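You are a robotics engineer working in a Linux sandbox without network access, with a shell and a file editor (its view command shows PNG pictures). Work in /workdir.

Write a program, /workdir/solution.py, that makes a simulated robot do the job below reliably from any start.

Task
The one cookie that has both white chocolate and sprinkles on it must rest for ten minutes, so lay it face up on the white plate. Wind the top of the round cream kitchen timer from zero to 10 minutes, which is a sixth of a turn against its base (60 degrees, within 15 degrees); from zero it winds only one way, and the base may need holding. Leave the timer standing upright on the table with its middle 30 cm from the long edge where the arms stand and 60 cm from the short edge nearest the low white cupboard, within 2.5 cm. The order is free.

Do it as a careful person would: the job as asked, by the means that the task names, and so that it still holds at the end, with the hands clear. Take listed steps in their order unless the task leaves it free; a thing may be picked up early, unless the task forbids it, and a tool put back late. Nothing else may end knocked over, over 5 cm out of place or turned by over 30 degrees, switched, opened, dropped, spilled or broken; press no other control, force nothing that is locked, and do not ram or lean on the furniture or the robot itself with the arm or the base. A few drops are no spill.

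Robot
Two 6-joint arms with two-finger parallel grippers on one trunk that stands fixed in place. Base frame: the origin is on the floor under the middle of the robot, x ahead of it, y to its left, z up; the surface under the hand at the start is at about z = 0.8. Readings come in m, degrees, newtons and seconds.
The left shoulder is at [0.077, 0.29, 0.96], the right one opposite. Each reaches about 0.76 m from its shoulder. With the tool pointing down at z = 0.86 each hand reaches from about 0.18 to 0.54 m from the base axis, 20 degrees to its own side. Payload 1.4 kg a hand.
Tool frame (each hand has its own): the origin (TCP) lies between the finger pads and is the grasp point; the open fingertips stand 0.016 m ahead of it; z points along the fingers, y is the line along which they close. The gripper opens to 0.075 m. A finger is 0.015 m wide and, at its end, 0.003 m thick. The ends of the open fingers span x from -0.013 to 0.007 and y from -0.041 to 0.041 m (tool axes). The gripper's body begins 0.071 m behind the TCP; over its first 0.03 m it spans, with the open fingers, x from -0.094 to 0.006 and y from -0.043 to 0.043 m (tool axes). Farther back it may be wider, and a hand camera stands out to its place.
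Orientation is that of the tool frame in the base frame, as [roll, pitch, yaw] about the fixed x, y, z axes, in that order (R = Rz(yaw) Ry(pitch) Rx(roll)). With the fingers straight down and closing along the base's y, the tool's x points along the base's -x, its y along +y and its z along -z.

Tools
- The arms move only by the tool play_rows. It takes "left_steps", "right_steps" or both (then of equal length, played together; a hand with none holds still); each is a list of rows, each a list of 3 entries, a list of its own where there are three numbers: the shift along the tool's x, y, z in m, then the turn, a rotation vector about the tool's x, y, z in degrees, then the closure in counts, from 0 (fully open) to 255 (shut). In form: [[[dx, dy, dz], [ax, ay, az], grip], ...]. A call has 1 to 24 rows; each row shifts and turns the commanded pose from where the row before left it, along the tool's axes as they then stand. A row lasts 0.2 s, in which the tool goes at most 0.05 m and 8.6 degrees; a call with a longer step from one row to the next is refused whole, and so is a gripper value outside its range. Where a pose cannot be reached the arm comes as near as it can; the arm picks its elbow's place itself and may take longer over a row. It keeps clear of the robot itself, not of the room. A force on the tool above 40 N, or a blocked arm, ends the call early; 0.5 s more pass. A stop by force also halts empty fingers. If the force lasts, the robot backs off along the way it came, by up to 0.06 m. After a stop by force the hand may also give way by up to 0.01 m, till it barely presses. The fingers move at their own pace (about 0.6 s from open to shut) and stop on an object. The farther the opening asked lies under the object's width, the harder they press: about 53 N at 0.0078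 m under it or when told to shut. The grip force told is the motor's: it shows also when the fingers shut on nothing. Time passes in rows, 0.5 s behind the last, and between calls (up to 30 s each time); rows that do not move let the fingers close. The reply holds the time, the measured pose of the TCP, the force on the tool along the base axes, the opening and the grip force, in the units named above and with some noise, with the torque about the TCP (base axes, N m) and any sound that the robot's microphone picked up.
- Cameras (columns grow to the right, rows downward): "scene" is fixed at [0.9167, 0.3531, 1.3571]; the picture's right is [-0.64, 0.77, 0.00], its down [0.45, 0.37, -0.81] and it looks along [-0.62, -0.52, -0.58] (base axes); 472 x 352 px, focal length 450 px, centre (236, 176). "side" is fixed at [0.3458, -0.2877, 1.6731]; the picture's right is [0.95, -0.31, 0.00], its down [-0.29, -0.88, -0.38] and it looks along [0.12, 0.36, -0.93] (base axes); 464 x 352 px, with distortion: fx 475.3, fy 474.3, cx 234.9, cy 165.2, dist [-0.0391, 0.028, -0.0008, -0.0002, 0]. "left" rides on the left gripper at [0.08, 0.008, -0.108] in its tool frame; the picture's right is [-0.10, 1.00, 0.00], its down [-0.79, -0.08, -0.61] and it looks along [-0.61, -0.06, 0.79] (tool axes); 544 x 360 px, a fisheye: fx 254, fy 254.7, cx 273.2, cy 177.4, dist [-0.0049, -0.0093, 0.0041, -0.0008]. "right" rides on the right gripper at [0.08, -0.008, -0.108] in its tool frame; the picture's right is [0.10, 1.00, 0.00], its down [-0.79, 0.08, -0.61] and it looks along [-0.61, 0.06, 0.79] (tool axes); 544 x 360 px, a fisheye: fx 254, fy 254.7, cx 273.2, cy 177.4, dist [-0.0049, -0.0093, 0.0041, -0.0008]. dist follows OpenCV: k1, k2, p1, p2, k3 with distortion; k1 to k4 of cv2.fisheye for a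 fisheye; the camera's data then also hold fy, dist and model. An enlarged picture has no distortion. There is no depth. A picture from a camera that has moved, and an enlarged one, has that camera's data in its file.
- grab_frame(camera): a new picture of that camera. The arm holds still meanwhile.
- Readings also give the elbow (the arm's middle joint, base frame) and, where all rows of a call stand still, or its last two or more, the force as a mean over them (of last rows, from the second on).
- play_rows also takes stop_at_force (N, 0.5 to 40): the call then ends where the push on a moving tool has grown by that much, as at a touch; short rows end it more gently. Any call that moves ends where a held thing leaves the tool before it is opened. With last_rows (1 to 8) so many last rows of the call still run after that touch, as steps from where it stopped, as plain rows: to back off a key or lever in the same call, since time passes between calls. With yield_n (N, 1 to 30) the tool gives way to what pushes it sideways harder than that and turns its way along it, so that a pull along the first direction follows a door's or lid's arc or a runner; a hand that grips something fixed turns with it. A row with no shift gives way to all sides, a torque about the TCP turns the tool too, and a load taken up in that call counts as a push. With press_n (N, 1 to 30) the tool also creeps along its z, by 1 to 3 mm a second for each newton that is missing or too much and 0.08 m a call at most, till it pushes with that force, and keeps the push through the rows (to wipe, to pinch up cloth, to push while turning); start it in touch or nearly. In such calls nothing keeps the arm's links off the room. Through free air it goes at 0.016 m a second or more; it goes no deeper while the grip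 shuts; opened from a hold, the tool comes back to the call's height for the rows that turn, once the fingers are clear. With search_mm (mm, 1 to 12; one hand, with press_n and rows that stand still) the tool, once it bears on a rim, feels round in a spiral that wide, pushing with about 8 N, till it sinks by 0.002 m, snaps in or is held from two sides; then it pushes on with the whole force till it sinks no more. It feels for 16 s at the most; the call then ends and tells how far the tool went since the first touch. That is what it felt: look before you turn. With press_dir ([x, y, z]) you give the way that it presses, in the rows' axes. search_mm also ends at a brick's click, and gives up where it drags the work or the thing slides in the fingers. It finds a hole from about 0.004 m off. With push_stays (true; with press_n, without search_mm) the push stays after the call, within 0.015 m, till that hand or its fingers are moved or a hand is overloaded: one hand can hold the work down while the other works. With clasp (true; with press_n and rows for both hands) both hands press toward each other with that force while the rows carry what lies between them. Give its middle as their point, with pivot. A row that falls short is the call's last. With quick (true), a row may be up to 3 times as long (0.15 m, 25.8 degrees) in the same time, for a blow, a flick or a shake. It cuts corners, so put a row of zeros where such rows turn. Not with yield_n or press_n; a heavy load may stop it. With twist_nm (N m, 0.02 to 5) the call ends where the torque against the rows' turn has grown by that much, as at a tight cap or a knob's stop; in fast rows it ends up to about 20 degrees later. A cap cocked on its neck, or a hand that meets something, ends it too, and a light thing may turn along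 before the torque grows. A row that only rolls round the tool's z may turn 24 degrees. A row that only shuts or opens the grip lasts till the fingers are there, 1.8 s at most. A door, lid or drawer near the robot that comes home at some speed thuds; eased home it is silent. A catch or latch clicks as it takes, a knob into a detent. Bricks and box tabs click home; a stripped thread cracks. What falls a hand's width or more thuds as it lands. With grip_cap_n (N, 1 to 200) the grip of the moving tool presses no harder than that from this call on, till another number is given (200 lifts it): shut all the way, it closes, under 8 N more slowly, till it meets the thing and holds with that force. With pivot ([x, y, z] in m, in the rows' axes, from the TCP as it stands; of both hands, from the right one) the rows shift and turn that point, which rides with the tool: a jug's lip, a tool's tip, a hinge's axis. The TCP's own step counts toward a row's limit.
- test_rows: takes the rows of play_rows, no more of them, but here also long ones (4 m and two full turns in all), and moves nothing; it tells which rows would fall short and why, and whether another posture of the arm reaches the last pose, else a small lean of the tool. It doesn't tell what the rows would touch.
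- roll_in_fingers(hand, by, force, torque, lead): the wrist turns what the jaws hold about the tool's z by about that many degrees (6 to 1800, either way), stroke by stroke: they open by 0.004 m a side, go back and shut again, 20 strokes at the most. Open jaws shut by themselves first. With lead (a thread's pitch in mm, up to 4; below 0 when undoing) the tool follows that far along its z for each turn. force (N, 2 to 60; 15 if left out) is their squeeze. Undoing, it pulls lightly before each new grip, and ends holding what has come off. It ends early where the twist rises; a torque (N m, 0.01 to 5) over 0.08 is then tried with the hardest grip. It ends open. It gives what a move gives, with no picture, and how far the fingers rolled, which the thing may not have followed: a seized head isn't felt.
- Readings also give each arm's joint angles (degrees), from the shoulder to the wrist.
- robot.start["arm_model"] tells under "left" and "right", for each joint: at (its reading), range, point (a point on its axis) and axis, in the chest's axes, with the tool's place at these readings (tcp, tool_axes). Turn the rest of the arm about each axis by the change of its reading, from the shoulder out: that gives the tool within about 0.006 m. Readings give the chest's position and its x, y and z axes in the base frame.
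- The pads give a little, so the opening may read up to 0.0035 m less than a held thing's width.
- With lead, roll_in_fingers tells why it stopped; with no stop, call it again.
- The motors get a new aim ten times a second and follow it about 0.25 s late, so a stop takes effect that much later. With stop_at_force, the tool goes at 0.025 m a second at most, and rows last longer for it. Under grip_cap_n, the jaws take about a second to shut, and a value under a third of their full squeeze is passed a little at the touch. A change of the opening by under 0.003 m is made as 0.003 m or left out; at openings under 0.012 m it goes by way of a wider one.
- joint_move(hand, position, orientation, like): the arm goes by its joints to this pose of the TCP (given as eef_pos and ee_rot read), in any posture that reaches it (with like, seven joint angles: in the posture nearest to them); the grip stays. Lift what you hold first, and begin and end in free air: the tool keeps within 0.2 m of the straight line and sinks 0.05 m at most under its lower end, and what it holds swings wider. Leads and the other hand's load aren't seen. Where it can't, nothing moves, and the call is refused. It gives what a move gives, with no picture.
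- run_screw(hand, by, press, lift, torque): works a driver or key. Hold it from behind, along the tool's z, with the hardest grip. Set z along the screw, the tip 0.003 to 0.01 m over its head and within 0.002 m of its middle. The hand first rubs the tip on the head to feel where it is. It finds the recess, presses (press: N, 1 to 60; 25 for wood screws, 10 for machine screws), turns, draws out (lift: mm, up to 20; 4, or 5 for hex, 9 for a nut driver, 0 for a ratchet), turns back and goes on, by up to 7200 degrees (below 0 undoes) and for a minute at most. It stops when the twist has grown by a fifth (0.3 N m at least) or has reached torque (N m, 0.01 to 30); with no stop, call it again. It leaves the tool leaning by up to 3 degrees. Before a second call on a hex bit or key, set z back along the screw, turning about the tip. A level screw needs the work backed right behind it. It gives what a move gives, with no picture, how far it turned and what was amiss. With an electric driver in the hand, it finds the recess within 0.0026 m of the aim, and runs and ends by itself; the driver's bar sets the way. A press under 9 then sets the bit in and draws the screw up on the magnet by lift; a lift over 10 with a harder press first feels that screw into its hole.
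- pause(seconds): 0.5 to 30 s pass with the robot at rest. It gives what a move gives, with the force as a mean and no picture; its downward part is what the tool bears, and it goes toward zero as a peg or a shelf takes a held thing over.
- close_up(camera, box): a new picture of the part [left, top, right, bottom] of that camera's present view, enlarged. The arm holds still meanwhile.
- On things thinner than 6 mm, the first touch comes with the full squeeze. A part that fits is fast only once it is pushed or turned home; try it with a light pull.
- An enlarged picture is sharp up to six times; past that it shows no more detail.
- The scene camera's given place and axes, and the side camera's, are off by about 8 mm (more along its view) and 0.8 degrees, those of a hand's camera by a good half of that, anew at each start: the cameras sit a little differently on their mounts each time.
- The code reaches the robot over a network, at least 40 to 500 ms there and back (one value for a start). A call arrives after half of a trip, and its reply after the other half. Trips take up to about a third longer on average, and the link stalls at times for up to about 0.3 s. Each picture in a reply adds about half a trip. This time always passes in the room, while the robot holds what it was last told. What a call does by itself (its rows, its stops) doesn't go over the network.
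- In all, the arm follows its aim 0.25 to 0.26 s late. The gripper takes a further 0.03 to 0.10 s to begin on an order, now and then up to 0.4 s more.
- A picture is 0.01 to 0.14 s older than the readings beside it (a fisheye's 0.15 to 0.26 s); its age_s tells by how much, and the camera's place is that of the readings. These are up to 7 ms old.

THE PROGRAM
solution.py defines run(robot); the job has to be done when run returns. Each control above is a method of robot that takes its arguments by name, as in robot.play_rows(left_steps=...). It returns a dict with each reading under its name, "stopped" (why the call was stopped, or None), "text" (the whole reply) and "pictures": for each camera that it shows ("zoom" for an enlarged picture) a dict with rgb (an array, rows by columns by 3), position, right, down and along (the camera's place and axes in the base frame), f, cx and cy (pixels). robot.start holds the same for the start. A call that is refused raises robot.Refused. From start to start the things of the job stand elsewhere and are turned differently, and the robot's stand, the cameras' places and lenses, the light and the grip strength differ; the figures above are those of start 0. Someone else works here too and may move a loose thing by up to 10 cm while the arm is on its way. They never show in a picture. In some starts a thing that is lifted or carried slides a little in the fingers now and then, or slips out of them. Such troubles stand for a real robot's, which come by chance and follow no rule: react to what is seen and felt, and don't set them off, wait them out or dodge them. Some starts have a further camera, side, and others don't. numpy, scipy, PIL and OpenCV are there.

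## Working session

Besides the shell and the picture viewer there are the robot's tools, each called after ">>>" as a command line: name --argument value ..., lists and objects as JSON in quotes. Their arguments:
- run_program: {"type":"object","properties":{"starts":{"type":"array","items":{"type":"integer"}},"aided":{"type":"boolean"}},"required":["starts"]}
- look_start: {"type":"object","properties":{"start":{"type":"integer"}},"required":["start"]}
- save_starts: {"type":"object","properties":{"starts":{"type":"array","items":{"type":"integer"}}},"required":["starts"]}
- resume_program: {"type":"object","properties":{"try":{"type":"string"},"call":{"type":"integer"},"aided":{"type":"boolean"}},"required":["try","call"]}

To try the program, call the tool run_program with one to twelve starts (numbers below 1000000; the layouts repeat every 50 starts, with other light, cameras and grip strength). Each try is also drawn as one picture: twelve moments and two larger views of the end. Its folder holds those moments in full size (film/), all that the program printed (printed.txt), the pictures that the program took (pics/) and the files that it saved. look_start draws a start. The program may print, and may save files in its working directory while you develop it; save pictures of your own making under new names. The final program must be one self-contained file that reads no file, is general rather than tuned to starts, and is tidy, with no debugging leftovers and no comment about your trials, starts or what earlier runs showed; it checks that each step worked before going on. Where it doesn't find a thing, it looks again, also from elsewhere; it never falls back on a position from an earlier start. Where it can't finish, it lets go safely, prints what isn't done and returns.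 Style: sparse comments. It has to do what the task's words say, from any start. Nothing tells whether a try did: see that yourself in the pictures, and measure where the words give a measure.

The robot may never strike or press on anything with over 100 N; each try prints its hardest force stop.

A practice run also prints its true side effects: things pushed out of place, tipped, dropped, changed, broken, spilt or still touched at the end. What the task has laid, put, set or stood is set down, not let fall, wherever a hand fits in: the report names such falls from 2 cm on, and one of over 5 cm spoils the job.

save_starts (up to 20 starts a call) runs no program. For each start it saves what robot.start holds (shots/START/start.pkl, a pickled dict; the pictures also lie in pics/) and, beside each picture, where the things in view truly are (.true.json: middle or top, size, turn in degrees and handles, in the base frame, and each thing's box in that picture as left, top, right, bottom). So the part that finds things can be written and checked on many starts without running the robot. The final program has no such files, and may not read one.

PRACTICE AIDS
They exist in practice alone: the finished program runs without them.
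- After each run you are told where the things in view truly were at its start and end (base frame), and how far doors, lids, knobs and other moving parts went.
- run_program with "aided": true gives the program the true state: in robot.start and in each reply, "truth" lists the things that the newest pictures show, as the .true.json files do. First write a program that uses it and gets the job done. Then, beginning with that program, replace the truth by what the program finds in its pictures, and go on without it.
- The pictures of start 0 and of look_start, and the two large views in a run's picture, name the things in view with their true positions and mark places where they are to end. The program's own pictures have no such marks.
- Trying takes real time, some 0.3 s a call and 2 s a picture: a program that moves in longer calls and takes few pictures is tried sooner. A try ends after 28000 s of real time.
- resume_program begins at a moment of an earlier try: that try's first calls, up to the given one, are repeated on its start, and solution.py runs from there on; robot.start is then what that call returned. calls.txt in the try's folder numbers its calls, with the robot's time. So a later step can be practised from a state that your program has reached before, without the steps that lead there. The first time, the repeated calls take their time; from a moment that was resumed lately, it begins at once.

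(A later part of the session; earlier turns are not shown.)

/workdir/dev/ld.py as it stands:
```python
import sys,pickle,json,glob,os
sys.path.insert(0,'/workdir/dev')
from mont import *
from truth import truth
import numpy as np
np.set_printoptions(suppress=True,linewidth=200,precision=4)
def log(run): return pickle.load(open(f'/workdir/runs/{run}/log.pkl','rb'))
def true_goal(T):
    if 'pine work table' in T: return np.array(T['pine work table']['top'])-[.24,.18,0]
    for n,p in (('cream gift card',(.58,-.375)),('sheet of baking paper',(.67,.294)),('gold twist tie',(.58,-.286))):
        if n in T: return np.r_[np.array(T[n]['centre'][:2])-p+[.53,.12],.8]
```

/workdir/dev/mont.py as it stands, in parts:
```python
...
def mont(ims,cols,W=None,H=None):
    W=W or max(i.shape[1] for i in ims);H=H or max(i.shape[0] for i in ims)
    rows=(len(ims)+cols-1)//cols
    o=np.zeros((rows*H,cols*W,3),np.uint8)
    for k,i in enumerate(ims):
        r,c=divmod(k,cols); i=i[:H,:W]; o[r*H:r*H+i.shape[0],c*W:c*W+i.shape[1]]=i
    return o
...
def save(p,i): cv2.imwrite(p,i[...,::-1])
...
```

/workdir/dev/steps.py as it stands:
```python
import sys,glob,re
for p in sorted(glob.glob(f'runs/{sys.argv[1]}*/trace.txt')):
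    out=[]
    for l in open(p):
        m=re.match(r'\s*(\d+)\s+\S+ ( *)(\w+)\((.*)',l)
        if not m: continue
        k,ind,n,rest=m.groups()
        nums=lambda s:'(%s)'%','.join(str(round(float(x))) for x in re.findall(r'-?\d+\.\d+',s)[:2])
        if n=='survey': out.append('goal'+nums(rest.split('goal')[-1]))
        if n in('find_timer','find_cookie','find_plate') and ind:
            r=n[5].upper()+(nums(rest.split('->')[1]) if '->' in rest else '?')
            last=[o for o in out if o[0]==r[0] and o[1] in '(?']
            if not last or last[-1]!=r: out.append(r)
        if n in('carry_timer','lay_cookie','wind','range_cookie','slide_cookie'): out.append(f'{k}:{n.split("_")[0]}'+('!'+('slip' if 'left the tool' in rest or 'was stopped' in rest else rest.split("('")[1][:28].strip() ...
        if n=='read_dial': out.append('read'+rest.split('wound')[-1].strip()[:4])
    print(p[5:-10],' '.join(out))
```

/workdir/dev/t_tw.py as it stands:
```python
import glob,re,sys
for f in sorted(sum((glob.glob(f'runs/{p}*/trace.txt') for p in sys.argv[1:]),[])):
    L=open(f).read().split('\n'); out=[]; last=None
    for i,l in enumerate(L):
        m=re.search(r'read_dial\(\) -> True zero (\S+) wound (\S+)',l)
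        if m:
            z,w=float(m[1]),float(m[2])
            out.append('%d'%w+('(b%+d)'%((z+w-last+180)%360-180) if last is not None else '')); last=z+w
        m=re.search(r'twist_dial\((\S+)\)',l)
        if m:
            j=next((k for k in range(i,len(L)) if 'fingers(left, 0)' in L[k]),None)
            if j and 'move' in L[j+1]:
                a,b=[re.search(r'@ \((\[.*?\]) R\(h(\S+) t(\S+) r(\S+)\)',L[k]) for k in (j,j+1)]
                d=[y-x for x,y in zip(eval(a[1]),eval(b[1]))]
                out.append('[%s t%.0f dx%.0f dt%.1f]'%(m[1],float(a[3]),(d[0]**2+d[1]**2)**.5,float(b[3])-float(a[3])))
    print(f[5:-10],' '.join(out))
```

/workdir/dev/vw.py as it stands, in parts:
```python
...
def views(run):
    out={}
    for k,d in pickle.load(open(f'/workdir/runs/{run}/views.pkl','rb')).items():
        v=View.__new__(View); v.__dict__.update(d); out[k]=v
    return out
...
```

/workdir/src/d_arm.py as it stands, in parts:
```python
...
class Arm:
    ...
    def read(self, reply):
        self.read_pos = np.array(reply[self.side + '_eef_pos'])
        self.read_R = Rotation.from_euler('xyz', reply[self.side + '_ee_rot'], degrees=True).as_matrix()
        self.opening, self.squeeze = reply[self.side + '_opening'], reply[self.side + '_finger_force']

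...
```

>>> run_program --starts '[119,120,121,122,123,124,125,126,127,128,129,130]'

```text
start 119: the program ran to its end; ended at 415 s after 259 calls; force stops 0; side effects: none; picture: runs/069_start119/film.png
truly, at the start (base frame, m): sprinkled dipped cookie middle [0.326, -0.095, 0.804], turned -168.0 degrees; side plate middle [0.544, -0.16, 0.81], turned 164.0 degrees; dial middle [0.624, 0.043, 0.848], turned to 0.0 degrees (shut 0.0, open 355.0); kitchen timer middle [0.624, 0.043, 0.817], turned -57.0 degrees; pine work table top [0.72, 0.3, 0.8], turned -90.0 degrees; bent silver twist tie middle [0.377, -0.337, 0.801]; gold twist tie middle [0.53, -0.286, 0.801]; small steel spoon middle [0.606, 0.174, 0.805], turned -102.0 degrees; pink twist tie middle [0.53, -0.307, 0.801]; small glass bowl of sprinkles middle [0.563, 0.327, 0.815], turned -90.0 degrees; near right dipped cookie middle [0.615, 0.26, 0.804], turned -90.0 degrees; cream gift card middle [0.53, -0.375, 0.8], turned -4.0 degrees
truly, at the end (base frame, m): sprinkled dipped cookie middle [0.557, -0.064, 0.81], turned 146.0 degrees; side plate middle [0.555, -0.068, 0.81], turned 154.0 degrees; dial middle [0.487, 0.116, 0.848], turned to 62.2 degrees (shut 0.0, open 355.0); kitchen timer middle [0.487, 0.116, 0.817], turned -66.0 degrees; pine work table top [0.72, 0.3, 0.8], turned -90.0 degrees; bent silver twist tie middle [0.377, -0.337, 0.801]; cream gift card middle [0.53, -0.375, 0.8], turned -4.0 degrees; pink twist tie middle [0.53, -0.307, 0.801]; gold twist tie middle [0.53, -0.286, 0.801]; pen middle [0.55, -0.45, 0.805], turned -2.0 degrees; stirring spoon middle [0.475, 0.63, 0.807], turned -82.0 degrees; small glass bowl of sprinkles middle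 [0.563, 0.327, 0.815], turned -90.0 degrees
truly, parts that move: dial turns from 0 (shut) to 355 (open) degrees: 0 at the start, 0 to 64.6 on the way, 62.2 at the end
Done.

start 120: the program ran to its end; ended at 297 s after 174 calls; force stops 0; side effects: none; picture: runs/069_start120/film.png
truly, at the start (base frame, m): sprinkled dipped cookie middle [0.312, -0.03, 0.804], turned 177.0 degrees; side plate middle [0.595, -0.139, 0.81], turned -7.0 degrees; dial middle [0.451, 0.07, 0.848], turned to 0.0 degrees (shut 0.0, open 355.0); kitchen timer middle [0.451, 0.07, 0.817], turned 76.0 degrees; bent silver twist tie middle [0.377, -0.287, 0.801]; gold twist tie middle [0.53, -0.236, 0.801]; pink twist tie middle [0.53, -0.257, 0.801]; cream gift card middle [0.53, -0.325, 0.8], turned -4.0 degrees; small steel spoon middle [0.606, 0.224, 0.805], turned -102.0 degrees; small glass bowl of sprinkles middle [0.563, 0.377, 0.815], turned -90.0 degrees; pen middle [0.55, -0.4, 0.805], turned -2.0 degrees; near right dipped cookie middle [0.615, 0.31, 0.804], turned -90.0 degrees; sheet of baking paper middle [0.62, 0.344, 0.8], its own corners [[0.477, 0.423, 0.8], [0.478, 0.264, 0.8], [0.763, 0.265, 0.8], [0.762, 0.424, 0.8]], 100% lying open
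truly, at the end (base frame, m): sprinkled dipped cookie middle [0.598, -0.147, 0.81], turned 167.0 degrees; side plate middle [0.595, -0.139, 0.81], turned -7.0 degrees; dial middle [0.48, 0.173, 0.848], turned to 63.1 degrees (shut 0.0, open 355.0); kitchen timer middle [0.48, 0.173, 0.817], turned -171.0 degrees; pine work table top [0.72, 0.35, 0.8], turned -90.0 degrees; bent silver twist tie middle [0.377, -0.287, 0.801]; cream gift card middle [0.53, -0.325, 0.8], turned -4.0 degrees; small glass bowl of sprinkles middle [0.563, 0.377, 0.815], turned -90.0 degrees; pen middle [0.55, -0.4, 0.805], turned -2.0 degrees; pink twist tie middle [0.53, -0.257, 0.801]; gold twist tie middle [0.53, -0.236, 0.801]; stirring spoon middle [0.475, 0.68, 0.807], turned -82.0 degrees; near right dipped cookie middle [0.615, 0.31, 0.804], turned -90.0 degrees; sheet of baking paper middle [0.62, 0.344, 0.8], its own corners [[0.477, 0.423, 0.8], [0.478, 0.264, 0.8], [0.763, 0.265, 0.8], [0.762, 0.424, 0.8]], 100% lying open; small steel spoon middle [0.606, 0.224, 0.805], turned -102.0 degrees
truly, parts that move: dial turns from 0 (shut) to 355 (open) degrees: 0 at the start, 0 to 65 on the way, 63.1 at the end; peg jaw turns from 0 (shut) to 14 (open) degrees: -0 at the start, -0 to -0 on the way, -0 at the end; peg jaw turns from 0 (shut) to 14 (open) degrees: -0 at the start, -0 to -0 on the way, -0 at the end; peg jaw turns from 0 (shut) to 14 (open) degrees: -0 at the start, -0 to -0 on the way, -0 at the end
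Done.

start 121: the program ran to its end; ended at 409 s after 238 calls; force stops 0; side effects: none; picture: runs/069_start121/film.png
truly, at the start (base frame, m): sprinkled dipped cookie middle [0.399, -0.014, 0.804], turned 118.0 degrees; side plate middle [0.588, -0.136, 0.81], turned -70.0 degrees; dial middle [0.525, 0.035, 0.848], turned to 0.0 degrees (shut 0.0, open 355.0); kitchen timer middle [0.525, 0.035, 0.817], turned 79.0 degrees; pine work table top [0.77, 0.3, 0.8], turned -90.0 degrees; bent silver twist tie middle [0.427, -0.337, 0.801]; gold twist tie middle [0.58, -0.286, 0.801]; pink twist tie middle [0.58, -0.307, 0.801]; cream gift card middle [0.58, -0.375, 0.8], turned -4.0 degrees
truly, at the end (base frame, m): sprinkled dipped cookie middle [0.586, -0.125, 0.81], turned 104.0 degrees; side plate middle [0.588, -0.136, 0.81], turned -70.0 degrees; dial middle [0.531, 0.121, 0.848], turned to 62.5 degrees (shut 0.0, open 355.0); kitchen timer middle [0.531, 0.121, 0.817], turned -176.0 degrees; pine work table top [0.77, 0.3, 0.8], turned -90.0 degrees; bent silver twist tie middle [0.427, -0.337, 0.801]; cream gift card middle [0.58, -0.375, 0.8], turned -4.0 degrees; pink twist tie middle [0.58, -0.307, 0.801]; gold twist tie middle [0.58, -0.286, 0.801]; pen middle [0.6, -0.45, 0.805], turned -2.0 degrees; stirring spoon middle [0.525, 0.63, 0.807], turned -82.0 degrees; small glass bowl of sprinkles middle [0.613, 0.327, 0.815], turned -90.0 degrees
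truly, parts that move: dial turns from 0 (shut) to 355 (open) degrees: 0 at the start, 0 to 64.4 on the way, 62.5 at the end
Looking again: the timer is no longer where it was.
Looking again: the left arm was stopped: stopped in row 3 (left hand): the held thing left the tool; the commanded pose is now the measured one.
Done.

start 122: the program ran to its end; ended at 471 s after 240 calls; force stops 0; side effects: none; picture: runs/069_start122/film.png
truly, at the start (base frame, m): sprinkled dipped cookie middle [0.476, -0.036, 0.804], turned 54.0 degrees; side plate middle [0.68, -0.14, 0.81], turned -90.0 degrees; dial middle [0.639, 0.018, 0.848], turned to 0.0 degrees (shut 0.0, open 355.0); kitchen timer middle [0.639, 0.018, 0.817], turned -151.0 degrees; pine work table top [0.82, 0.35, 0.8], turned -90.0 degrees; bent silver twist tie middle [0.477, -0.287, 0.801]; gold twist tie middle [0.63, -0.236, 0.801]; pink twist tie middle [0.63, -0.257, 0.801]; cream gift card middle [0.63, -0.325, 0.8], turned -4.0 degrees
truly, at the end (base frame, m): sprinkled dipped cookie middle [0.679, -0.134, 0.81], turned 47.0 degrees; side plate middle [0.68, -0.14, 0.81], turned -90.0 degrees; dial middle [0.583, 0.167, 0.848], turned to 62.4 degrees (shut 0.0, open 355.0); kitchen timer middle [0.583, 0.167, 0.817], turned -134.0 degrees; pine work table top [0.82, 0.35, 0.8], turned -90.0 degrees; bent silver twist tie middle [0.477, -0.287, 0.801]; cream gift card middle [0.63, -0.325, 0.8], turned -4.0 degrees
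truly, parts that move: dial turns from 0 (shut) to 355 (open) degrees: 0 at the start, 0 to 64.6 on the way, 62.4 at the end; peg jaw turns from 0 (shut) to 14 (open) degrees: -0 at the start, -0 to -0 on the way, -0 at the end
Looking again: the timer is no longer where it was.
Looking again: the right arm was stopped: stopped in row 4 (right hand): the held thing left the tool; the commanded pose is now the measured one.
Done.

start 123: the program ran to its end; ended at 299 s after 170 calls; force stops 0; side effects: none; picture: runs/069_start123/film.png
truly, at the start (base frame, m): sprinkled dipped cookie middle [0.495, -0.137, 0.804], turned 52.0 degrees; side plate middle [0.653, -0.106, 0.81], turned -96.0 degrees; dial middle [0.493, 0.106, 0.848], turned to 0.0 degrees (shut 0.0, open 355.0); kitchen timer middle [0.493, 0.106, 0.817], turned -76.0 degrees; pine work table top [0.77, 0.35, 0.8], turned -90.0 degrees; bent silver twist tie middle [0.427, -0.287, 0.801]; pen middle [0.6, -0.4, 0.805], turned -2.0 degrees; cream gift card middle [0.58, -0.325, 0.8], turned -4.0 degrees; pink twist tie middle [0.58, -0.257, 0.801]; gold twist tie middle [0.58, -0.236, 0.801]
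truly, at the end (base frame, m): sprinkled dipped cookie middle [0.658, -0.102, 0.81], turned 52.0 degrees; side plate middle [0.653, -0.106, 0.81], turned -96.0 degrees; dial middle [0.535, 0.172, 0.848], turned to 61.1 degrees (shut 0.0, open 355.0); kitchen timer middle [0.535, 0.172, 0.817], turned -69.0 degrees; pine work table top [0.77, 0.35, 0.8], turned -90.0 degrees; bent silver twist tie middle [0.427, -0.287, 0.801]; cream gift card middle [0.58, -0.325, 0.8], turned -4.0 degrees; pen middle [0.6, -0.4, 0.805], turned -2.0 degrees; pink twist tie middle [0.58, -0.257, 0.801]; gold twist tie middle [0.58, -0.236, 0.801]; small glass bowl of sprinkles middle [0.613, 0.377, 0.815], turned -90.0 degrees
truly, parts that move: dial turns from 0 (shut) to 355 (open) degrees: 0 at the start, 0 to 63.4 on the way, 61.1 at the end
Done.

start 124: the program ran to its end; ended at 363 s after 198 calls; force stops 0; side effects: none; picture: runs/069_start124/film.png
truly, at the start (base frame, m): sprinkled dipped cookie middle [0.402, 0.05, 0.804], turned -154.0 degrees; side plate middle [0.573, -0.037, 0.81], turned -77.0 degrees; dial middle [0.552, 0.128, 0.848], turned to 0.0 degrees (shut 0.0, open 355.0); kitchen timer middle [0.552, 0.128, 0.817], turned 54.0 degrees; pine work table top [0.72, 0.4, 0.8], turned -90.0 degrees; bent silver twist tie middle [0.377, -0.237, 0.801]; small steel spoon middle [0.606, 0.274, 0.805], turned -102.0 degrees; gold twist tie middle [0.53, -0.186, 0.801]; small glass bowl of sprinkles middle [0.563, 0.427, 0.815], turned -90.0 degrees; pink twist tie middle [0.53, -0.206, 0.801]; near right dipped cookie middle [0.615, 0.36, 0.804], turned -90.0 degrees; sheet of baking paper middle [0.62, 0.394, 0.8],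 its own corners [[0.477, 0.474, 0.8], [0.478, 0.315, 0.8], [0.763, 0.315, 0.8], [0.762, 0.474, 0.8]], 100% lying open; cream gift card middle [0.53, -0.275, 0.8], turned -4.0 degrees; far right dipped cookie middle [0.68, 0.351, 0.804], turned -90.0 degrees
truly, at the end (base frame, m): sprinkled dipped cookie middle [0.576, -0.041, 0.81], turned -161.0 degrees; side plate middle [0.573, -0.037, 0.81], turned -77.0 degrees; dial middle [0.482, 0.221, 0.848], turned to 61.0 degrees (shut 0.0, open 355.0); kitchen timer middle [0.482, 0.221, 0.817], turned -37.0 degrees; pine work table top [0.72, 0.4, 0.8], turned -90.0 degrees; bent silver twist tie middle [0.377, -0.237, 0.801]; pen middle [0.55, -0.35, 0.805], turned -2.0 degrees; cream gift card middle [0.53, -0.275, 0.8], turned -4.0 degrees; small glass bowl of sprinkles middle [0.563, 0.427, 0.815], turned -90.0 degrees; pink twist tie middle [0.53, -0.206, 0.801]; gold twist tie middle [0.53, -0.186, 0.801]; near right dipped cookie middle [0.615, 0.36, 0.804], turned -90.0 degrees; small steel spoon middle [0.606, 0.274, 0.805], turned -102.0 degrees; sheet of baking paper middle [0.62, 0.394, 0.8], its own corners [[0.477, 0.474, 0.8], [0.478, 0.315, 0.8], [0.763, 0.315, 0.8], [0.762, 0.474, 0.8]], 100% lying open
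truly, parts that move: dial turns from 0 (shut) to 355 (open) degrees: 0 at the start, 0 to 64.1 on the way, 61 at the end
Looking again: the timer is no longer where it was.
Done.

start 125: the program ran to its end; ended at 339 s after 181 calls; force stops 0; side effects: none; picture: runs/069_start125/film.png
truly, at the start (base frame, m): sprinkled dipped cookie middle [0.418, -0.081, 0.804], turned 142.0 degrees; side plate middle [0.661, -0.129, 0.81], turned 83.0 degrees; dial middle [0.574, 0.025, 0.848], turned to 0.0 degrees (shut 0.0, open 355.0); kitchen timer middle [0.574, 0.025, 0.817], turned 58.0 degrees; pine work table top [0.82, 0.35, 0.8], turned -90.0 degrees; bent silver twist tie middle [0.477, -0.287, 0.801]; gold twist tie middle [0.63, -0.236, 0.801]; pink twist tie middle [0.63, -0.257, 0.801]; cream gift card middle [0.63, -0.325, 0.8], turned -4.0 degrees
truly, at the end (base frame, m): sprinkled dipped cookie middle [0.666, -0.125, 0.81], turned 133.0 degrees; side plate middle [0.661, -0.129, 0.81], turned 83.0 degrees; dial middle [0.58, 0.166, 0.848], turned to 60.2 degrees (shut 0.0, open 355.0); kitchen timer middle [0.58, 0.166, 0.817], turned -27.0 degrees; pine work table top [0.82, 0.35, 0.8], turned -90.0 degrees; bent silver twist tie middle [0.477, -0.287, 0.801]; cream gift card middle [0.63, -0.325, 0.8], turned -4.0 degrees
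truly, parts that move: dial turns from 0 (shut) to 355 (open) degrees: 0 at the start, 0 to 62.8 on the way, 60.2 at the end
Done.

start 126: the program ran to its end; ended at 377 s after 190 calls; force stops 0; side effects: none; picture: runs/069_start126/film.png
truly, at the start (base frame, m): sprinkled dipped cookie middle [0.48, -0.165, 0.804], turned -20.0 degrees; side plate middle [0.689, -0.172, 0.81], turned 19.0 degrees; dial middle [0.583, -0.006, 0.848], turned to 0.0 degrees (shut 0.0, open 355.0); kitchen timer middle [0.583, -0.006, 0.817], turned -166.0 degrees; pine work table top [0.82, 0.3, 0.8], turned -90.0 degrees; bent silver twist tie middle [0.477, -0.337, 0.801]; cream gift card middle [0.63, -0.375, 0.8], turned -4.0 degrees; pen middle [0.65, -0.45, 0.805], turned -2.0 degrees; small steel spoon middle [0.706, 0.174, 0.805], turned -102.0 degrees; small glass bowl of sprinkles middle [0.663, 0.327, 0.815], turned -90.0 degrees
truly, at the end (base frame, m): sprinkled dipped cookie middle [0.69, -0.173, 0.81], turned -25.0 degrees; side plate middle [0.689, -0.172, 0.81], turned 20.0 degrees; dial middle [0.584, 0.118, 0.848], turned to 60.2 degrees (shut 0.0, open 355.0); kitchen timer middle [0.584, 0.118, 0.817], turned -158.0 degrees; pine work table top [0.82, 0.3, 0.8], turned -90.0 degrees; bent silver twist tie middle [0.477, -0.337, 0.801]; cream gift card middle [0.63, -0.375, 0.8], turned -4.0 degrees
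truly, parts that move: dial turns from 0 (shut) to 355 (open) degrees: 0 at the start, 0 to 62.5 on the way, 60.2 at the end; peg jaw turns from 0 (shut) to 14 (open) degrees: -0 at the start, -0 to -0 on the way, -0 at the end
Looking again: the cookie is no longer where it was.
Done.

start 127: the program ran to its end; ended at 360 s after 189 calls; force stops 0; side effects: none; picture: runs/069_start127/film.png
truly, at the start (base frame, m): sprinkled dipped cookie middle [0.397, -0.145, 0.804], turned 102.0 degrees; side plate middle [0.696, -0.158, 0.81], turned 1.0 degrees; dial middle [0.605, -0.019, 0.848], turned to 0.0 degrees (shut 0.0, open 355.0); kitchen timer middle [0.605, -0.019, 0.817], turned -81.0 degrees; pine work table top [0.82, 0.3, 0.8], turned -90.0 degrees; bent silver twist tie middle [0.477, -0.337, 0.801]; gold twist tie middle [0.63, -0.286, 0.801]; pink twist tie middle [0.63, -0.307, 0.801]; cream gift card middle [0.63, -0.375, 0.8], turned -4.0 degrees
truly, at the end (base frame, m): sprinkled dipped cookie middle [0.65, -0.158, 0.81], turned 90.0 degrees; side plate middle [0.644, -0.155, 0.81], turned 1.0 degrees; dial middle [0.589, 0.122, 0.848], turned to 61.8 degrees (shut 0.0, open 355.0); kitchen timer middle [0.589, 0.122, 0.817], turned -70.0 degrees; pine work table top [0.82, 0.3, 0.8], turned -90.0 degrees; bent silver twist tie middle [0.477, -0.337, 0.801]
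truly, parts that move: dial turns from 0 (shut) to 355 (open) degrees: 0 at the start, 0 to 64.4 on the way, 61.8 at the end
Done.

start 128: the program ran to its end; ended at 324 s after 204 calls; force stops 0; side effects: none; picture: runs/069_start128/film.png
truly, at the start (base frame, m): sprinkled dipped cookie middle [0.403, 0.0, 0.804], turned -17.0 degrees; side plate middle [0.632, -0.102, 0.81], turned -79.0 degrees; dial middle [0.486, -0.016, 0.848], turned to 0.0 degrees (shut 0.0, open 355.0); kitchen timer middle [0.486, -0.016, 0.817], turned 174.0 degrees; pine work table top [0.77, 0.35, 0.8], turned -90.0 degrees; bent silver twist tie middle [0.427, -0.287, 0.801]; gold twist tie middle [0.58, -0.236, 0.801]; pink twist tie middle [0.58, -0.257, 0.801]; cream gift card middle [0.58, -0.325, 0.8], turned -4.0 degrees; small steel spoon middle [0.656, 0.224, 0.805], turned -102.0 degrees; small glass bowl of sprinkles middle [0.613, 0.377, 0.815], turned -90.0 degrees; pen middle [0.6, -0.4, 0.805], turned -2.0 degrees; near right dipped cookie middle [0.665, 0.31, 0.804], turned -90.0 degrees
truly, at the end (base frame, m): sprinkled dipped cookie middle [0.632, -0.107, 0.81], turned -29.0 degrees; side plate middle [0.632, -0.103, 0.81], turned -80.0 degrees; dial middle [0.533, 0.167, 0.848], turned to 63.0 degrees (shut 0.0, open 355.0); kitchen timer middle [0.533, 0.167, 0.817], turned -151.0 degrees; pine work table top [0.77, 0.35, 0.8], turned -90.0 degrees; bent silver twist tie middle [0.427, -0.287, 0.801]; cream gift card middle [0.58, -0.325, 0.8], turned -4.0 degrees; small glass bowl of sprinkles middle [0.613, 0.377, 0.815], turned -90.0 degrees; pen middle [0.6, -0.4, 0.805], turned -2.0 degrees; pink twist tie middle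 [0.58, -0.257, 0.801]; gold twist tie middle [0.58, -0.236, 0.801]; stirring spoon middle [0.525, 0.68, 0.807], turned -82.0 degrees
truly, parts that move: dial turns from 0 (shut) to 355 (open) degrees: 0 at the start, 0 to 64.6 on the way, 63 at the end
Looking again: the timer is no longer where it was.
Done.

start 129: the program ran to its end; ended at 329 s after 194 calls; force stops 0; side effects: none; picture: runs/069_start129/film.png
truly, at the start (base frame, m): sprinkled dipped cookie middle [0.407, 0.068, 0.804], turned 143.0 degrees; side plate middle [0.61, -0.059, 0.81], turned 85.0 degrees; dial middle [0.68, 0.107, 0.848], turned to 0.0 degrees (shut 0.0, open 355.0); kitchen timer middle [0.68, 0.107, 0.817], turned 26.0 degrees; pine work table top [0.77, 0.4, 0.8], turned -90.0 degrees; bent silver twist tie middle [0.427, -0.237, 0.801]; small glass bowl of sprinkles middle [0.613, 0.427, 0.815], turned -90.0 degrees; small steel spoon middle [0.656, 0.274, 0.805], turned -102.0 degrees; gold twist tie middle [0.58, -0.186, 0.801]; near right dipped cookie middle [0.665, 0.36, 0.804], turned -90.0 degrees; pink twist tie middle [0.58, -0.207, 0.801]; sheet of baking paper middle [0.67, 0.394, 0.8], its own corners [[0.527, 0.473, 0.8], [0.528, 0.314, 0.8], [0.813, 0.315, 0.8], [0.812, 0.474, 0.8]], 100% lying open; cream gift card middle [0.58, -0.275, 0.8], turned -4.0 degrees; far right dipped cookie middle [0.73, 0.351, 0.804], turned -90.0 degrees
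truly, at the end (base frame, m): sprinkled dipped cookie middle [0.613, -0.052, 0.81], turned 130.0 degrees; side plate middle [0.61, -0.059, 0.81], turned 85.0 degrees; dial middle [0.531, 0.22, 0.848], turned to 62.1 degrees (shut 0.0, open 355.0); kitchen timer middle [0.531, 0.22, 0.817], turned -36.0 degrees; pine work table top [0.77, 0.4, 0.8], turned -90.0 degrees; bent silver twist tie middle [0.427, -0.237, 0.801]; cream gift card middle [0.58, -0.275, 0.8], turned -4.0 degrees; pen middle [0.6, -0.35, 0.805], turned -2.0 degrees; small glass bowl of sprinkles middle [0.613, 0.427, 0.815], turned -90.0 degrees; pink twist tie middle [0.58, -0.207, 0.801]; gold twist tie middle [0.58, -0.186, 0.801]
truly, parts that move: dial turns from 0 (shut) to 355 (open) degrees: 0 at the start, 0 to 64.5 on the way, 62.1 at the end
Done.

start 130: the program ran to its end; ended at 316 s after 179 calls; force stops 0; side effects: none; picture: runs/069_start130/film.png
truly, at the start (base frame, m): sprinkled dipped cookie middle [0.42, -0.071, 0.804], turned 32.0 degrees; side plate middle [0.579, -0.065, 0.81], turned 76.0 degrees; dial middle [0.436, 0.1, 0.848], turned to 0.0 degrees (shut 0.0, open 355.0); kitchen timer middle [0.436, 0.1, 0.817], turned 138.0 degrees; pine work table top [0.72, 0.4, 0.8], turned -90.0 degrees; bent silver twist tie middle [0.377, -0.237, 0.801]; gold twist tie middle [0.53, -0.186, 0.801]; pink twist tie middle [0.53, -0.206, 0.801]; cream gift card middle [0.53, -0.275, 0.8], turned -4.0 degrees; small steel spoon middle [0.606, 0.274, 0.805], turned -102.0 degrees; small glass bowl of sprinkles middle [0.563, 0.427, 0.815], turned -90.0 degrees; near right dipped cookie middle [0.615, 0.36, 0.804], turned -90.0 degrees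; pen middle [0.55, -0.35, 0.805], turned -2.0 degrees; sheet of baking paper middle [0.62, 0.394, 0.8], its own corners [[0.477, 0.474, 0.8], [0.478, 0.315, 0.8], [0.763, 0.315, 0.8], [0.762, 0.474, 0.8]], 100% lying open; far right dipped cookie middle [0.68, 0.351, 0.804], turned -90.0 degrees; far left dipped cookie middle [0.685, 0.414, 0.804], turned -90.0 degrees
truly, at the end (base frame, m): sprinkled dipped cookie middle [0.588, 0.02, 0.81], turned 31.0 degrees; side plate middle [0.591, 0.019, 0.81], turned 75.0 degrees; dial middle [0.482, 0.218, 0.848], turned to 62.5 degrees (shut 0.0, open 355.0); kitchen timer middle [0.482, 0.218, 0.817], turned -155.0 degrees; pine work table top [0.72, 0.4, 0.8], turned -90.0 degrees; bent silver twist tie middle [0.377, -0.237, 0.801]; pen middle [0.55, -0.35, 0.805], turned -2.0 degrees; cream gift card middle [0.53, -0.275, 0.8], turned -4.0 degrees; small glass bowl of sprinkles middle [0.563, 0.427, 0.815], turned -90.0 degrees; pink twist tie middle [0.53, -0.206, 0.801]; gold twist tie middle [0.53, -0.186, 0.801]; near right dipped cookie middle [0.615, 0.36, 0.804], turned -90.0 degrees; small steel spoon middle [0.606, 0.274, 0.805], turned -102.0 degrees; sheet of baking paper middle [0.62, 0.394, 0.8], its own corners [[0.477, 0.474, 0.8], [0.478, 0.315, 0.8], [0.763, 0.315, 0.8], [0.762, 0.474, 0.8]], 100% lying open; stirring spoon middle [0.475, 0.73, 0.807], turned -82.0 degrees
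truly, parts that move: dial turns from 0 (shut) to 355 (open) degrees: 0 at the start, 0 to 64.5 on the way, 62.5 at the end
Done.
```

```bash
cd /workdir && python dev/steps.py 069 && python dev/steps.py 068; python dev/t_tw.py 069 | tail -15
```

```text
069_start119 goal(483,119) P(547,-159) T(627,43) C(328,-96) 28:carry T(490,117) C(328,-95) 73:lay P? P(559,-68) C(547,-167) 133:lay 133:range P? P(559,-68) C(557,-64) 220:wind read0 read64 T(491,116)
069_start120 goal(480,171) P(598,-140) T(452,70) C(312,-30) 27:carry T(480,172) 72:lay C(596,-147) 134:wind read0 read64 T(480,173)
069_start121 goal(528,120) P(581,-137) T(521,35) C(390,-12) 27:carry!the timer is no longer where T(481,-47) C(391,-13) 49:carry!slip T(478,-46) C(391,-12) 82:carry T(528,120) C(389,-13) 128:lay C(581,-124) 198:wind read1 read64
069_start122 goal(574,168) P(675,-140) T(637,18) C(474,-34) 29:carry!the timer is no longer where T(699,-6) 46:carry!slip T(621,96) 89:carry T(580,168) 134:lay C(678,-131) 202:wind read0 read64 T(580,169)
069_start123 goal(536,170) P(655,-106) T(496,105) C(495,-138) 27:carry T(538,170) 71:lay P? P(655,-106) C(657,-103) 132:wind read0 read62 T(538,171)
069_start124 goal(489,219) P(582,-37) T(561,127) C(410,48) 28:carry!the timer is no longer where T(652,160) 43:carry T(490,220) 89:lay P(588,-37) P(582,-37) T(490,219) C(580,-43) 158:wind read1 read62 T(490,220)
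069_start125 goal(578,166) P(660,-137) T(575,22) C(414,-82) 28:carry T(581,165) 76:lay P(660,-131) P(660,-137) C(662,-131) 141:wind read2 read61 T(582,164)
069_start126 goal(580,117) P(688,-177) T(585,-8) C(482,-167) 28:carry T(585,116) 75:lay!the cookie is no longer wher C(416,-225) 94:lay T(587,116) C(691,-178) 151:wind read0 read61 T(587,117) C(690,-177)
069_start127 goal(584,122) P(696,-156) T(604,-21) C(398,-143) 27:carry P(648,-156) T(590,121) 75:lay P(642,-156) P(648,-156) C(650,-155) 148:wind read0 read64 T(590,122)
069_start128 goal(528,169) P(634,-100) T(488,-16) C? C(402,0) 34:carry!the timer is no longer where T(477,-92) C(405,-1) 56:carry T(533,168) C(405,0) 106:lay P(640,-106) P(634,-100) C(634,-105) 165:wind read0 read64 T(533,167) C(633,-106)
069_start129 goal(526,220) P(609,-59) T(676,106) C(402,68) 27:carry T(527,218) 80:lay C(610,-52) 152:wind read1 read64 T(527,220)
069_start130 goal(477,216) P(572,-68) T(432,100) C(416,-70) 27:carry T(479,218) 71:lay P(584,17) P(590,17) P(584,17) C(583,21) 140:wind read0 read64 T(478,218)
068_start103 goal(482,172) P(600,-107) T(444,94) C(338,-16) 28:carry T(482,172) 71:lay!the cookie is no longer wher C(428,-16) 90:lay C(600,-105) 156:wind read0 read64 T(482,175)
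068_start104 goal(534,170) P(592,-114) T(668,39) C(407,-33) 27:carry P(592,-120) T(540,173) 80:lay C(589,-126) 140:wind read1 read63 T(541,173)
068_start106 goal(525,168) P(522,-110) T(500,99) C(357,8) 27:carry!the timer is no longer where T(407,123) 48:carry T(528,168) 86:lay C(520,-109) 146:wind read0 read64
068_start107 goal(528,218) P(629,-54) T(681,126) C(376,-89) 27:carry!slip T(664,145) C(376,-90) 62:carry T(535,217) C(376,-89) 111:lay P(623,-54) C(632,-53) 168:wind read1 read63 T(536,216) C(632,-54)
068_start109 goal(586,168) P(664,-114) T(534,123) C(495,-164) 27:carry!the timer is no longer where T(611,68) 42:carry T(587,169) 89:lay P(664,-108) P(664,-114) C(667,-113) 155:wind read0 read63 T(588,169)
068_start110 goal(480,168) P(587,-116) T(438,-4) C(327,-50) 27:carry T(482,169) 71:lay P(587,-110) P(587,-116) T(482,168) C(582,-114) 137:wind read0 read64 T(482,169)
068_start112 goal(576,120) P(695,-188) T(567,4) C(421,-104) 27:carry T(582,119) 74:lay T(582,120) C(697,-188) 137:wind read1 read64
068_start114 goal(584,217) P(607,-4) T(733,138) C(427,56) 27:carry T(591,216) 80:lay!the cookie is no longer wher T(592,215) C(487,53) 101:lay T(591,216) C(608,2) 166:wind read0 read63 T(592,216)
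068_start116 goal(526,119) P(621,-117) T(526,19) C(400,-198) 27:carry!the timer is no longer where T(619,7) 43:carry T(533,117) 90:lay C(621,-115) 158:wind read1 read63 T(534,117) C(622,-114)
068_start117 goal(480,221) P(587,-63) T(627,96) C(335,54) 29:carry T(488,219) 77:lay P(581,-63) C(590,-62) 140:wind read1 read62 P(587,-63) T(487,219)
068_start118 goal(527,121) P(596,-160) T(662,19) C(367,-18) 29:carry!the timer is no longer where T(607,91) 46:carry T(532,119) 91:lay C(598,-160) 149:wind read0 read64
068_start176 goal(579,118) P(692,-173) T(585,-6) C(482,-166) 27:carry T(585,116) 78:lay C(699,-168) 135:wind read1 read63 T(586,117)
069_start119 0 64(b+0)
069_start120 0 64(b-1)
069_start121 1 64(b-1)
069_start122 0 64(b+0)
069_start123 0 62(b-1)
069_start124 1 62(b-2)
069_start125 2 61(b-3)
069_start126 0 61(b-4)
069_start127 0 64(b-1)
069_start128 0 64(b-1)
069_start129 1 64(b-1)
069_start130 0 64(b+0)
```

```bash
cd /workdir && cat > dev/t_pp.py <<'EOF'
exec(open('/workdir/dev/vw.py').read())
import re,glob
ims=[]
for d in sorted(glob.glob('runs/05[5-7]_*')+glob.glob('runs/06[3789]_*')):
    tr=open(d+'/trace.txt').read().split('\n'); V=None; inlay=False
    for line in tr:
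        if re.match(r'\s*\d+\s+\S+ \w',line): inlay='lay_cookie' in line
        m=re.match(r'\s*(\d+)\s+\S+\s+find_plate\(V(\d+)\)(?: -> (\[.*\]))?',line)
        if m and inlay and not m[3]:
            V=V or views(d[5:]); ims.append(lab(V[int(m[2])].rgb.copy(),d[5:]+' V'+m[2]))
print(len(ims)); save('view/pp.png',mont([cv2.resize(i,(354,264)) for i in ims[:16]],4))
EOF
python dev/t_pp.py; sed -n '/ 73 .*lay_cookie/,/find_things/p' runs/069_start119/trace.txt | tail -32 | cut -c1-200
```

```text
11
104 181.2       fingers(right, 0.057) @ ([323.1, -98.4, 817.9] R(h27.4 t21.9 r-0.2)) o56.3/1.0 f[0.2, -1.0, 0.6]
105 182.3       fingers(right, 0.062) @ ([323.1, -98.4, 817.9] R(h27.4 t21.9 r-0.2)) o62.4/0.0 f[-0.4, 0.0, -0.1]
106 183.4       fingers(right, 0.058) @ ([323.1, -98.4, 817.9] R(h27.4 t21.9 r-0.2)) o58.4/0.1 f[-0.1, 0.3, 0.4]
107 184.5       fingers(right, 0.056) @ ([323.1, -98.4, 817.9] R(h27.4 t21.9 r-0.2)) o56.2/3.8 f[0.2, 0.0, 0.3]
108 185.5   settle(right, [323.5, -97.3, 849.7], R(h27.4 t22.0 r0.0))
108 185.5     move(right, [323.5, -97.3, 849.7], R(h27.4 t22.0 r0.0)) @ ([321.0, -100.3, 839.5] R(h27.4 t21.0 r-0.3)) o56.2/3.6 f[-1.3, 0.1, -4.8]
109 187.2     move(right, [323.5, -97.3, 849.7], R(h27.4 t22.0 r0.0)) @ ([323.8, -97.3, 849.7] R(h27.3 t21.8 r-0.1)) o56.2/4.0 f[2.5, 1.3, -3.3]
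110 188.5   glide(right, [542.5, -160.6, 849.7], R(h16.1 t22.0 r-0.0))
110 188.5     move(right, [378.5, -113.1, 849.7], R(h24.5 t21.8 r-0.1), 0.015, 6) @ ([379.3, -112.1, 857.3] R(h24.3 t23.1 r0.0)) o56.2/3.8 f[-6.4, -3.7, 0.2]
111 190.1     move(right, [433.1, -129.0, 849.7], R(h21.7 t21.9 r-0.1), 0.015, 6) @ ([433.7, -127.8, 850.0] R(h21.6 t21.7 r0.3)) o56.2/4.0 f[-0.2, 0.3, 0.8]
112 191.7     move(right, [487.8, -144.8, 849.7], R(h18.9 t21.9 r-0.0), 0.015, 6) @ ([487.5, -143.7, 849.4] R(h19.1 t21.8 r-0.2)) o56.2/3.9 f[-9.7, -2.2, -0.8]
113 193.2     move(right, [542.5, -160.6, 849.7], R(h16.1 t22.0 r0.0), 0.015, 6) @ ([542.1, -160.9, 850.7] R(h16.1 t22.4 r0.1)) o56.2/4.1 f[-6.9, -1.7, -0.1]
115 194.8   find_plate(V22)
115 194.8   touch_down(right, [542.5, -160.6, 821.7], R(h16.1 t22.0 r-0.0))
115 194.8     move(right, [542.5, -160.6, 845.7], R(h16.1 t22.0 r-0.0)) @ ([542.9, -160.5, 846.6] R(h16.0 t22.0 r-0.0)) o56.2/4.2 f[-6.0, -1.9, -0.4]
116 196.5     move(right, [542.5, -160.6, 841.6], R(h16.1 t22.0 r-0.0)) @ ([544.0, -160.1, 844.6] R(h16.0 t22.0 r-0.0)) o56.2/3.9 f[-2.5, -0.4, 0.7]
117 197.8     move(right, [544.0, -160.1, 839.6], R(h16.0 t22.0 r-0.0)) @ ([544.7, -159.1, 840.0] R(h16.1 t22.3 r-0.0)) o56.2/4.2 f[-3.5, -1.1, 2.5]
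118 199.1     move(right, [542.5, -160.6, 835.0], R(h16.1 t22.0 r-0.0)) @ ([545.4, -160.4, 838.6] R(h16.3 t22.4 r0.2)) o56.2/4.3 f[0.9, -1.1, 1.9]
119 200.5     move(right, [545.4, -160.4, 833.6], R(h16.3 t22.4 r0.2)) @ ([545.8, -160.8, 836.1] R(h16.3 t22.7 r0.1)) o56.2/4.5 f[2.4, 1.7, 2.6]
120 201.8     move(right, [542.5, -160.6, 831.1], R(h16.1 t22.0 r-0.0)) @ ([545.8, -160.4, 832.9] R(h16.3 t22.9 r-0.0)) o56.2/4.5 f[2.1, -0.2, 4.8]
121 203.1     move(right, [542.5, -160.6, 827.9], R(h16.1 t22.0 r-0.0)) @ ([545.3, -160.9, 830.3] R(h16.3 t22.8 r-0.1)) o56.2/3.7 f[-1.7, -1.0, 3.0]
122 204.4     move(right, [542.5, -160.6, 825.3], R(h16.1 t22.0 r-0.0)) @ ([544.0, -161.2, 825.2] R(h15.9 t22.4 r-0.3)) o56.2/4.0 f[0.4, -0.7, 3.4]
123 205.8     move(right, [542.5, -160.6, 820.2], R(h16.1 t22.0 r-0.0)) @ ([544.0, -160.9, 824.2] R(h15.9 t22.3 r-0.2)) o56.2/4.1 f[-0.1, -0.6, 4.6]
124 207.1     move(right, [544.0, -160.9, 819.2], R(h15.9 t22.3 r-0.2)) @ ([544.0, -160.9, 823.9] R(h15.9 t22.4 r-0.2)) o56.2/3.9 f[1.2, -0.9, 7.0]
125 208.4     move(right, [544.0, -160.9, 832.6], R(h15.9 t22.4 r-0.2), 0.010) @ ([544.1, -160.9, 824.4] R(h15.9 t22.4 r-0.2)) o56.2/3.9 f[-1.0, -1.2, 2.5]
126 209.8   fingers(right, 0.066) @ ([543.4, -162.0, 823.9] R(h15.8 t22.2 r-0.2)) o66.1/0.1 f[-1.4, -0.7, 4.2]
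127 210.9   move(right, [532.4, -165.0, 905.0], R(h15.8 t22.2 r-0.2), 0.015) @ ([523.1, -165.1, 878.4] R(h15.9 t17.5 r0.5)) o66.1/0.1 f[-0.9, -0.4, -2.1]
128 212.8 park(left)
128 212.8 park(right)
128 212.8   move(right, [514.5, -167.8, 910.0], R(h15.9 t17.5 r0.5), 0.020) @ ([513.9, -167.0, 911.0] R(h16.0 t17.5 r0.4)) o75.0/0.0 f[6.1, 2.2, -0.2]
129 214.2   move(right, [210.0, -380.0, 970.0], R(h0.0 t0.0 r0.0)) @ ([212.0, -378.9, 971.1] R(h-0.5 t1.2 r0.4)) o75.0/0.1 f[2.9, -0.8, 1.7]
130 216.9 find_things()
```

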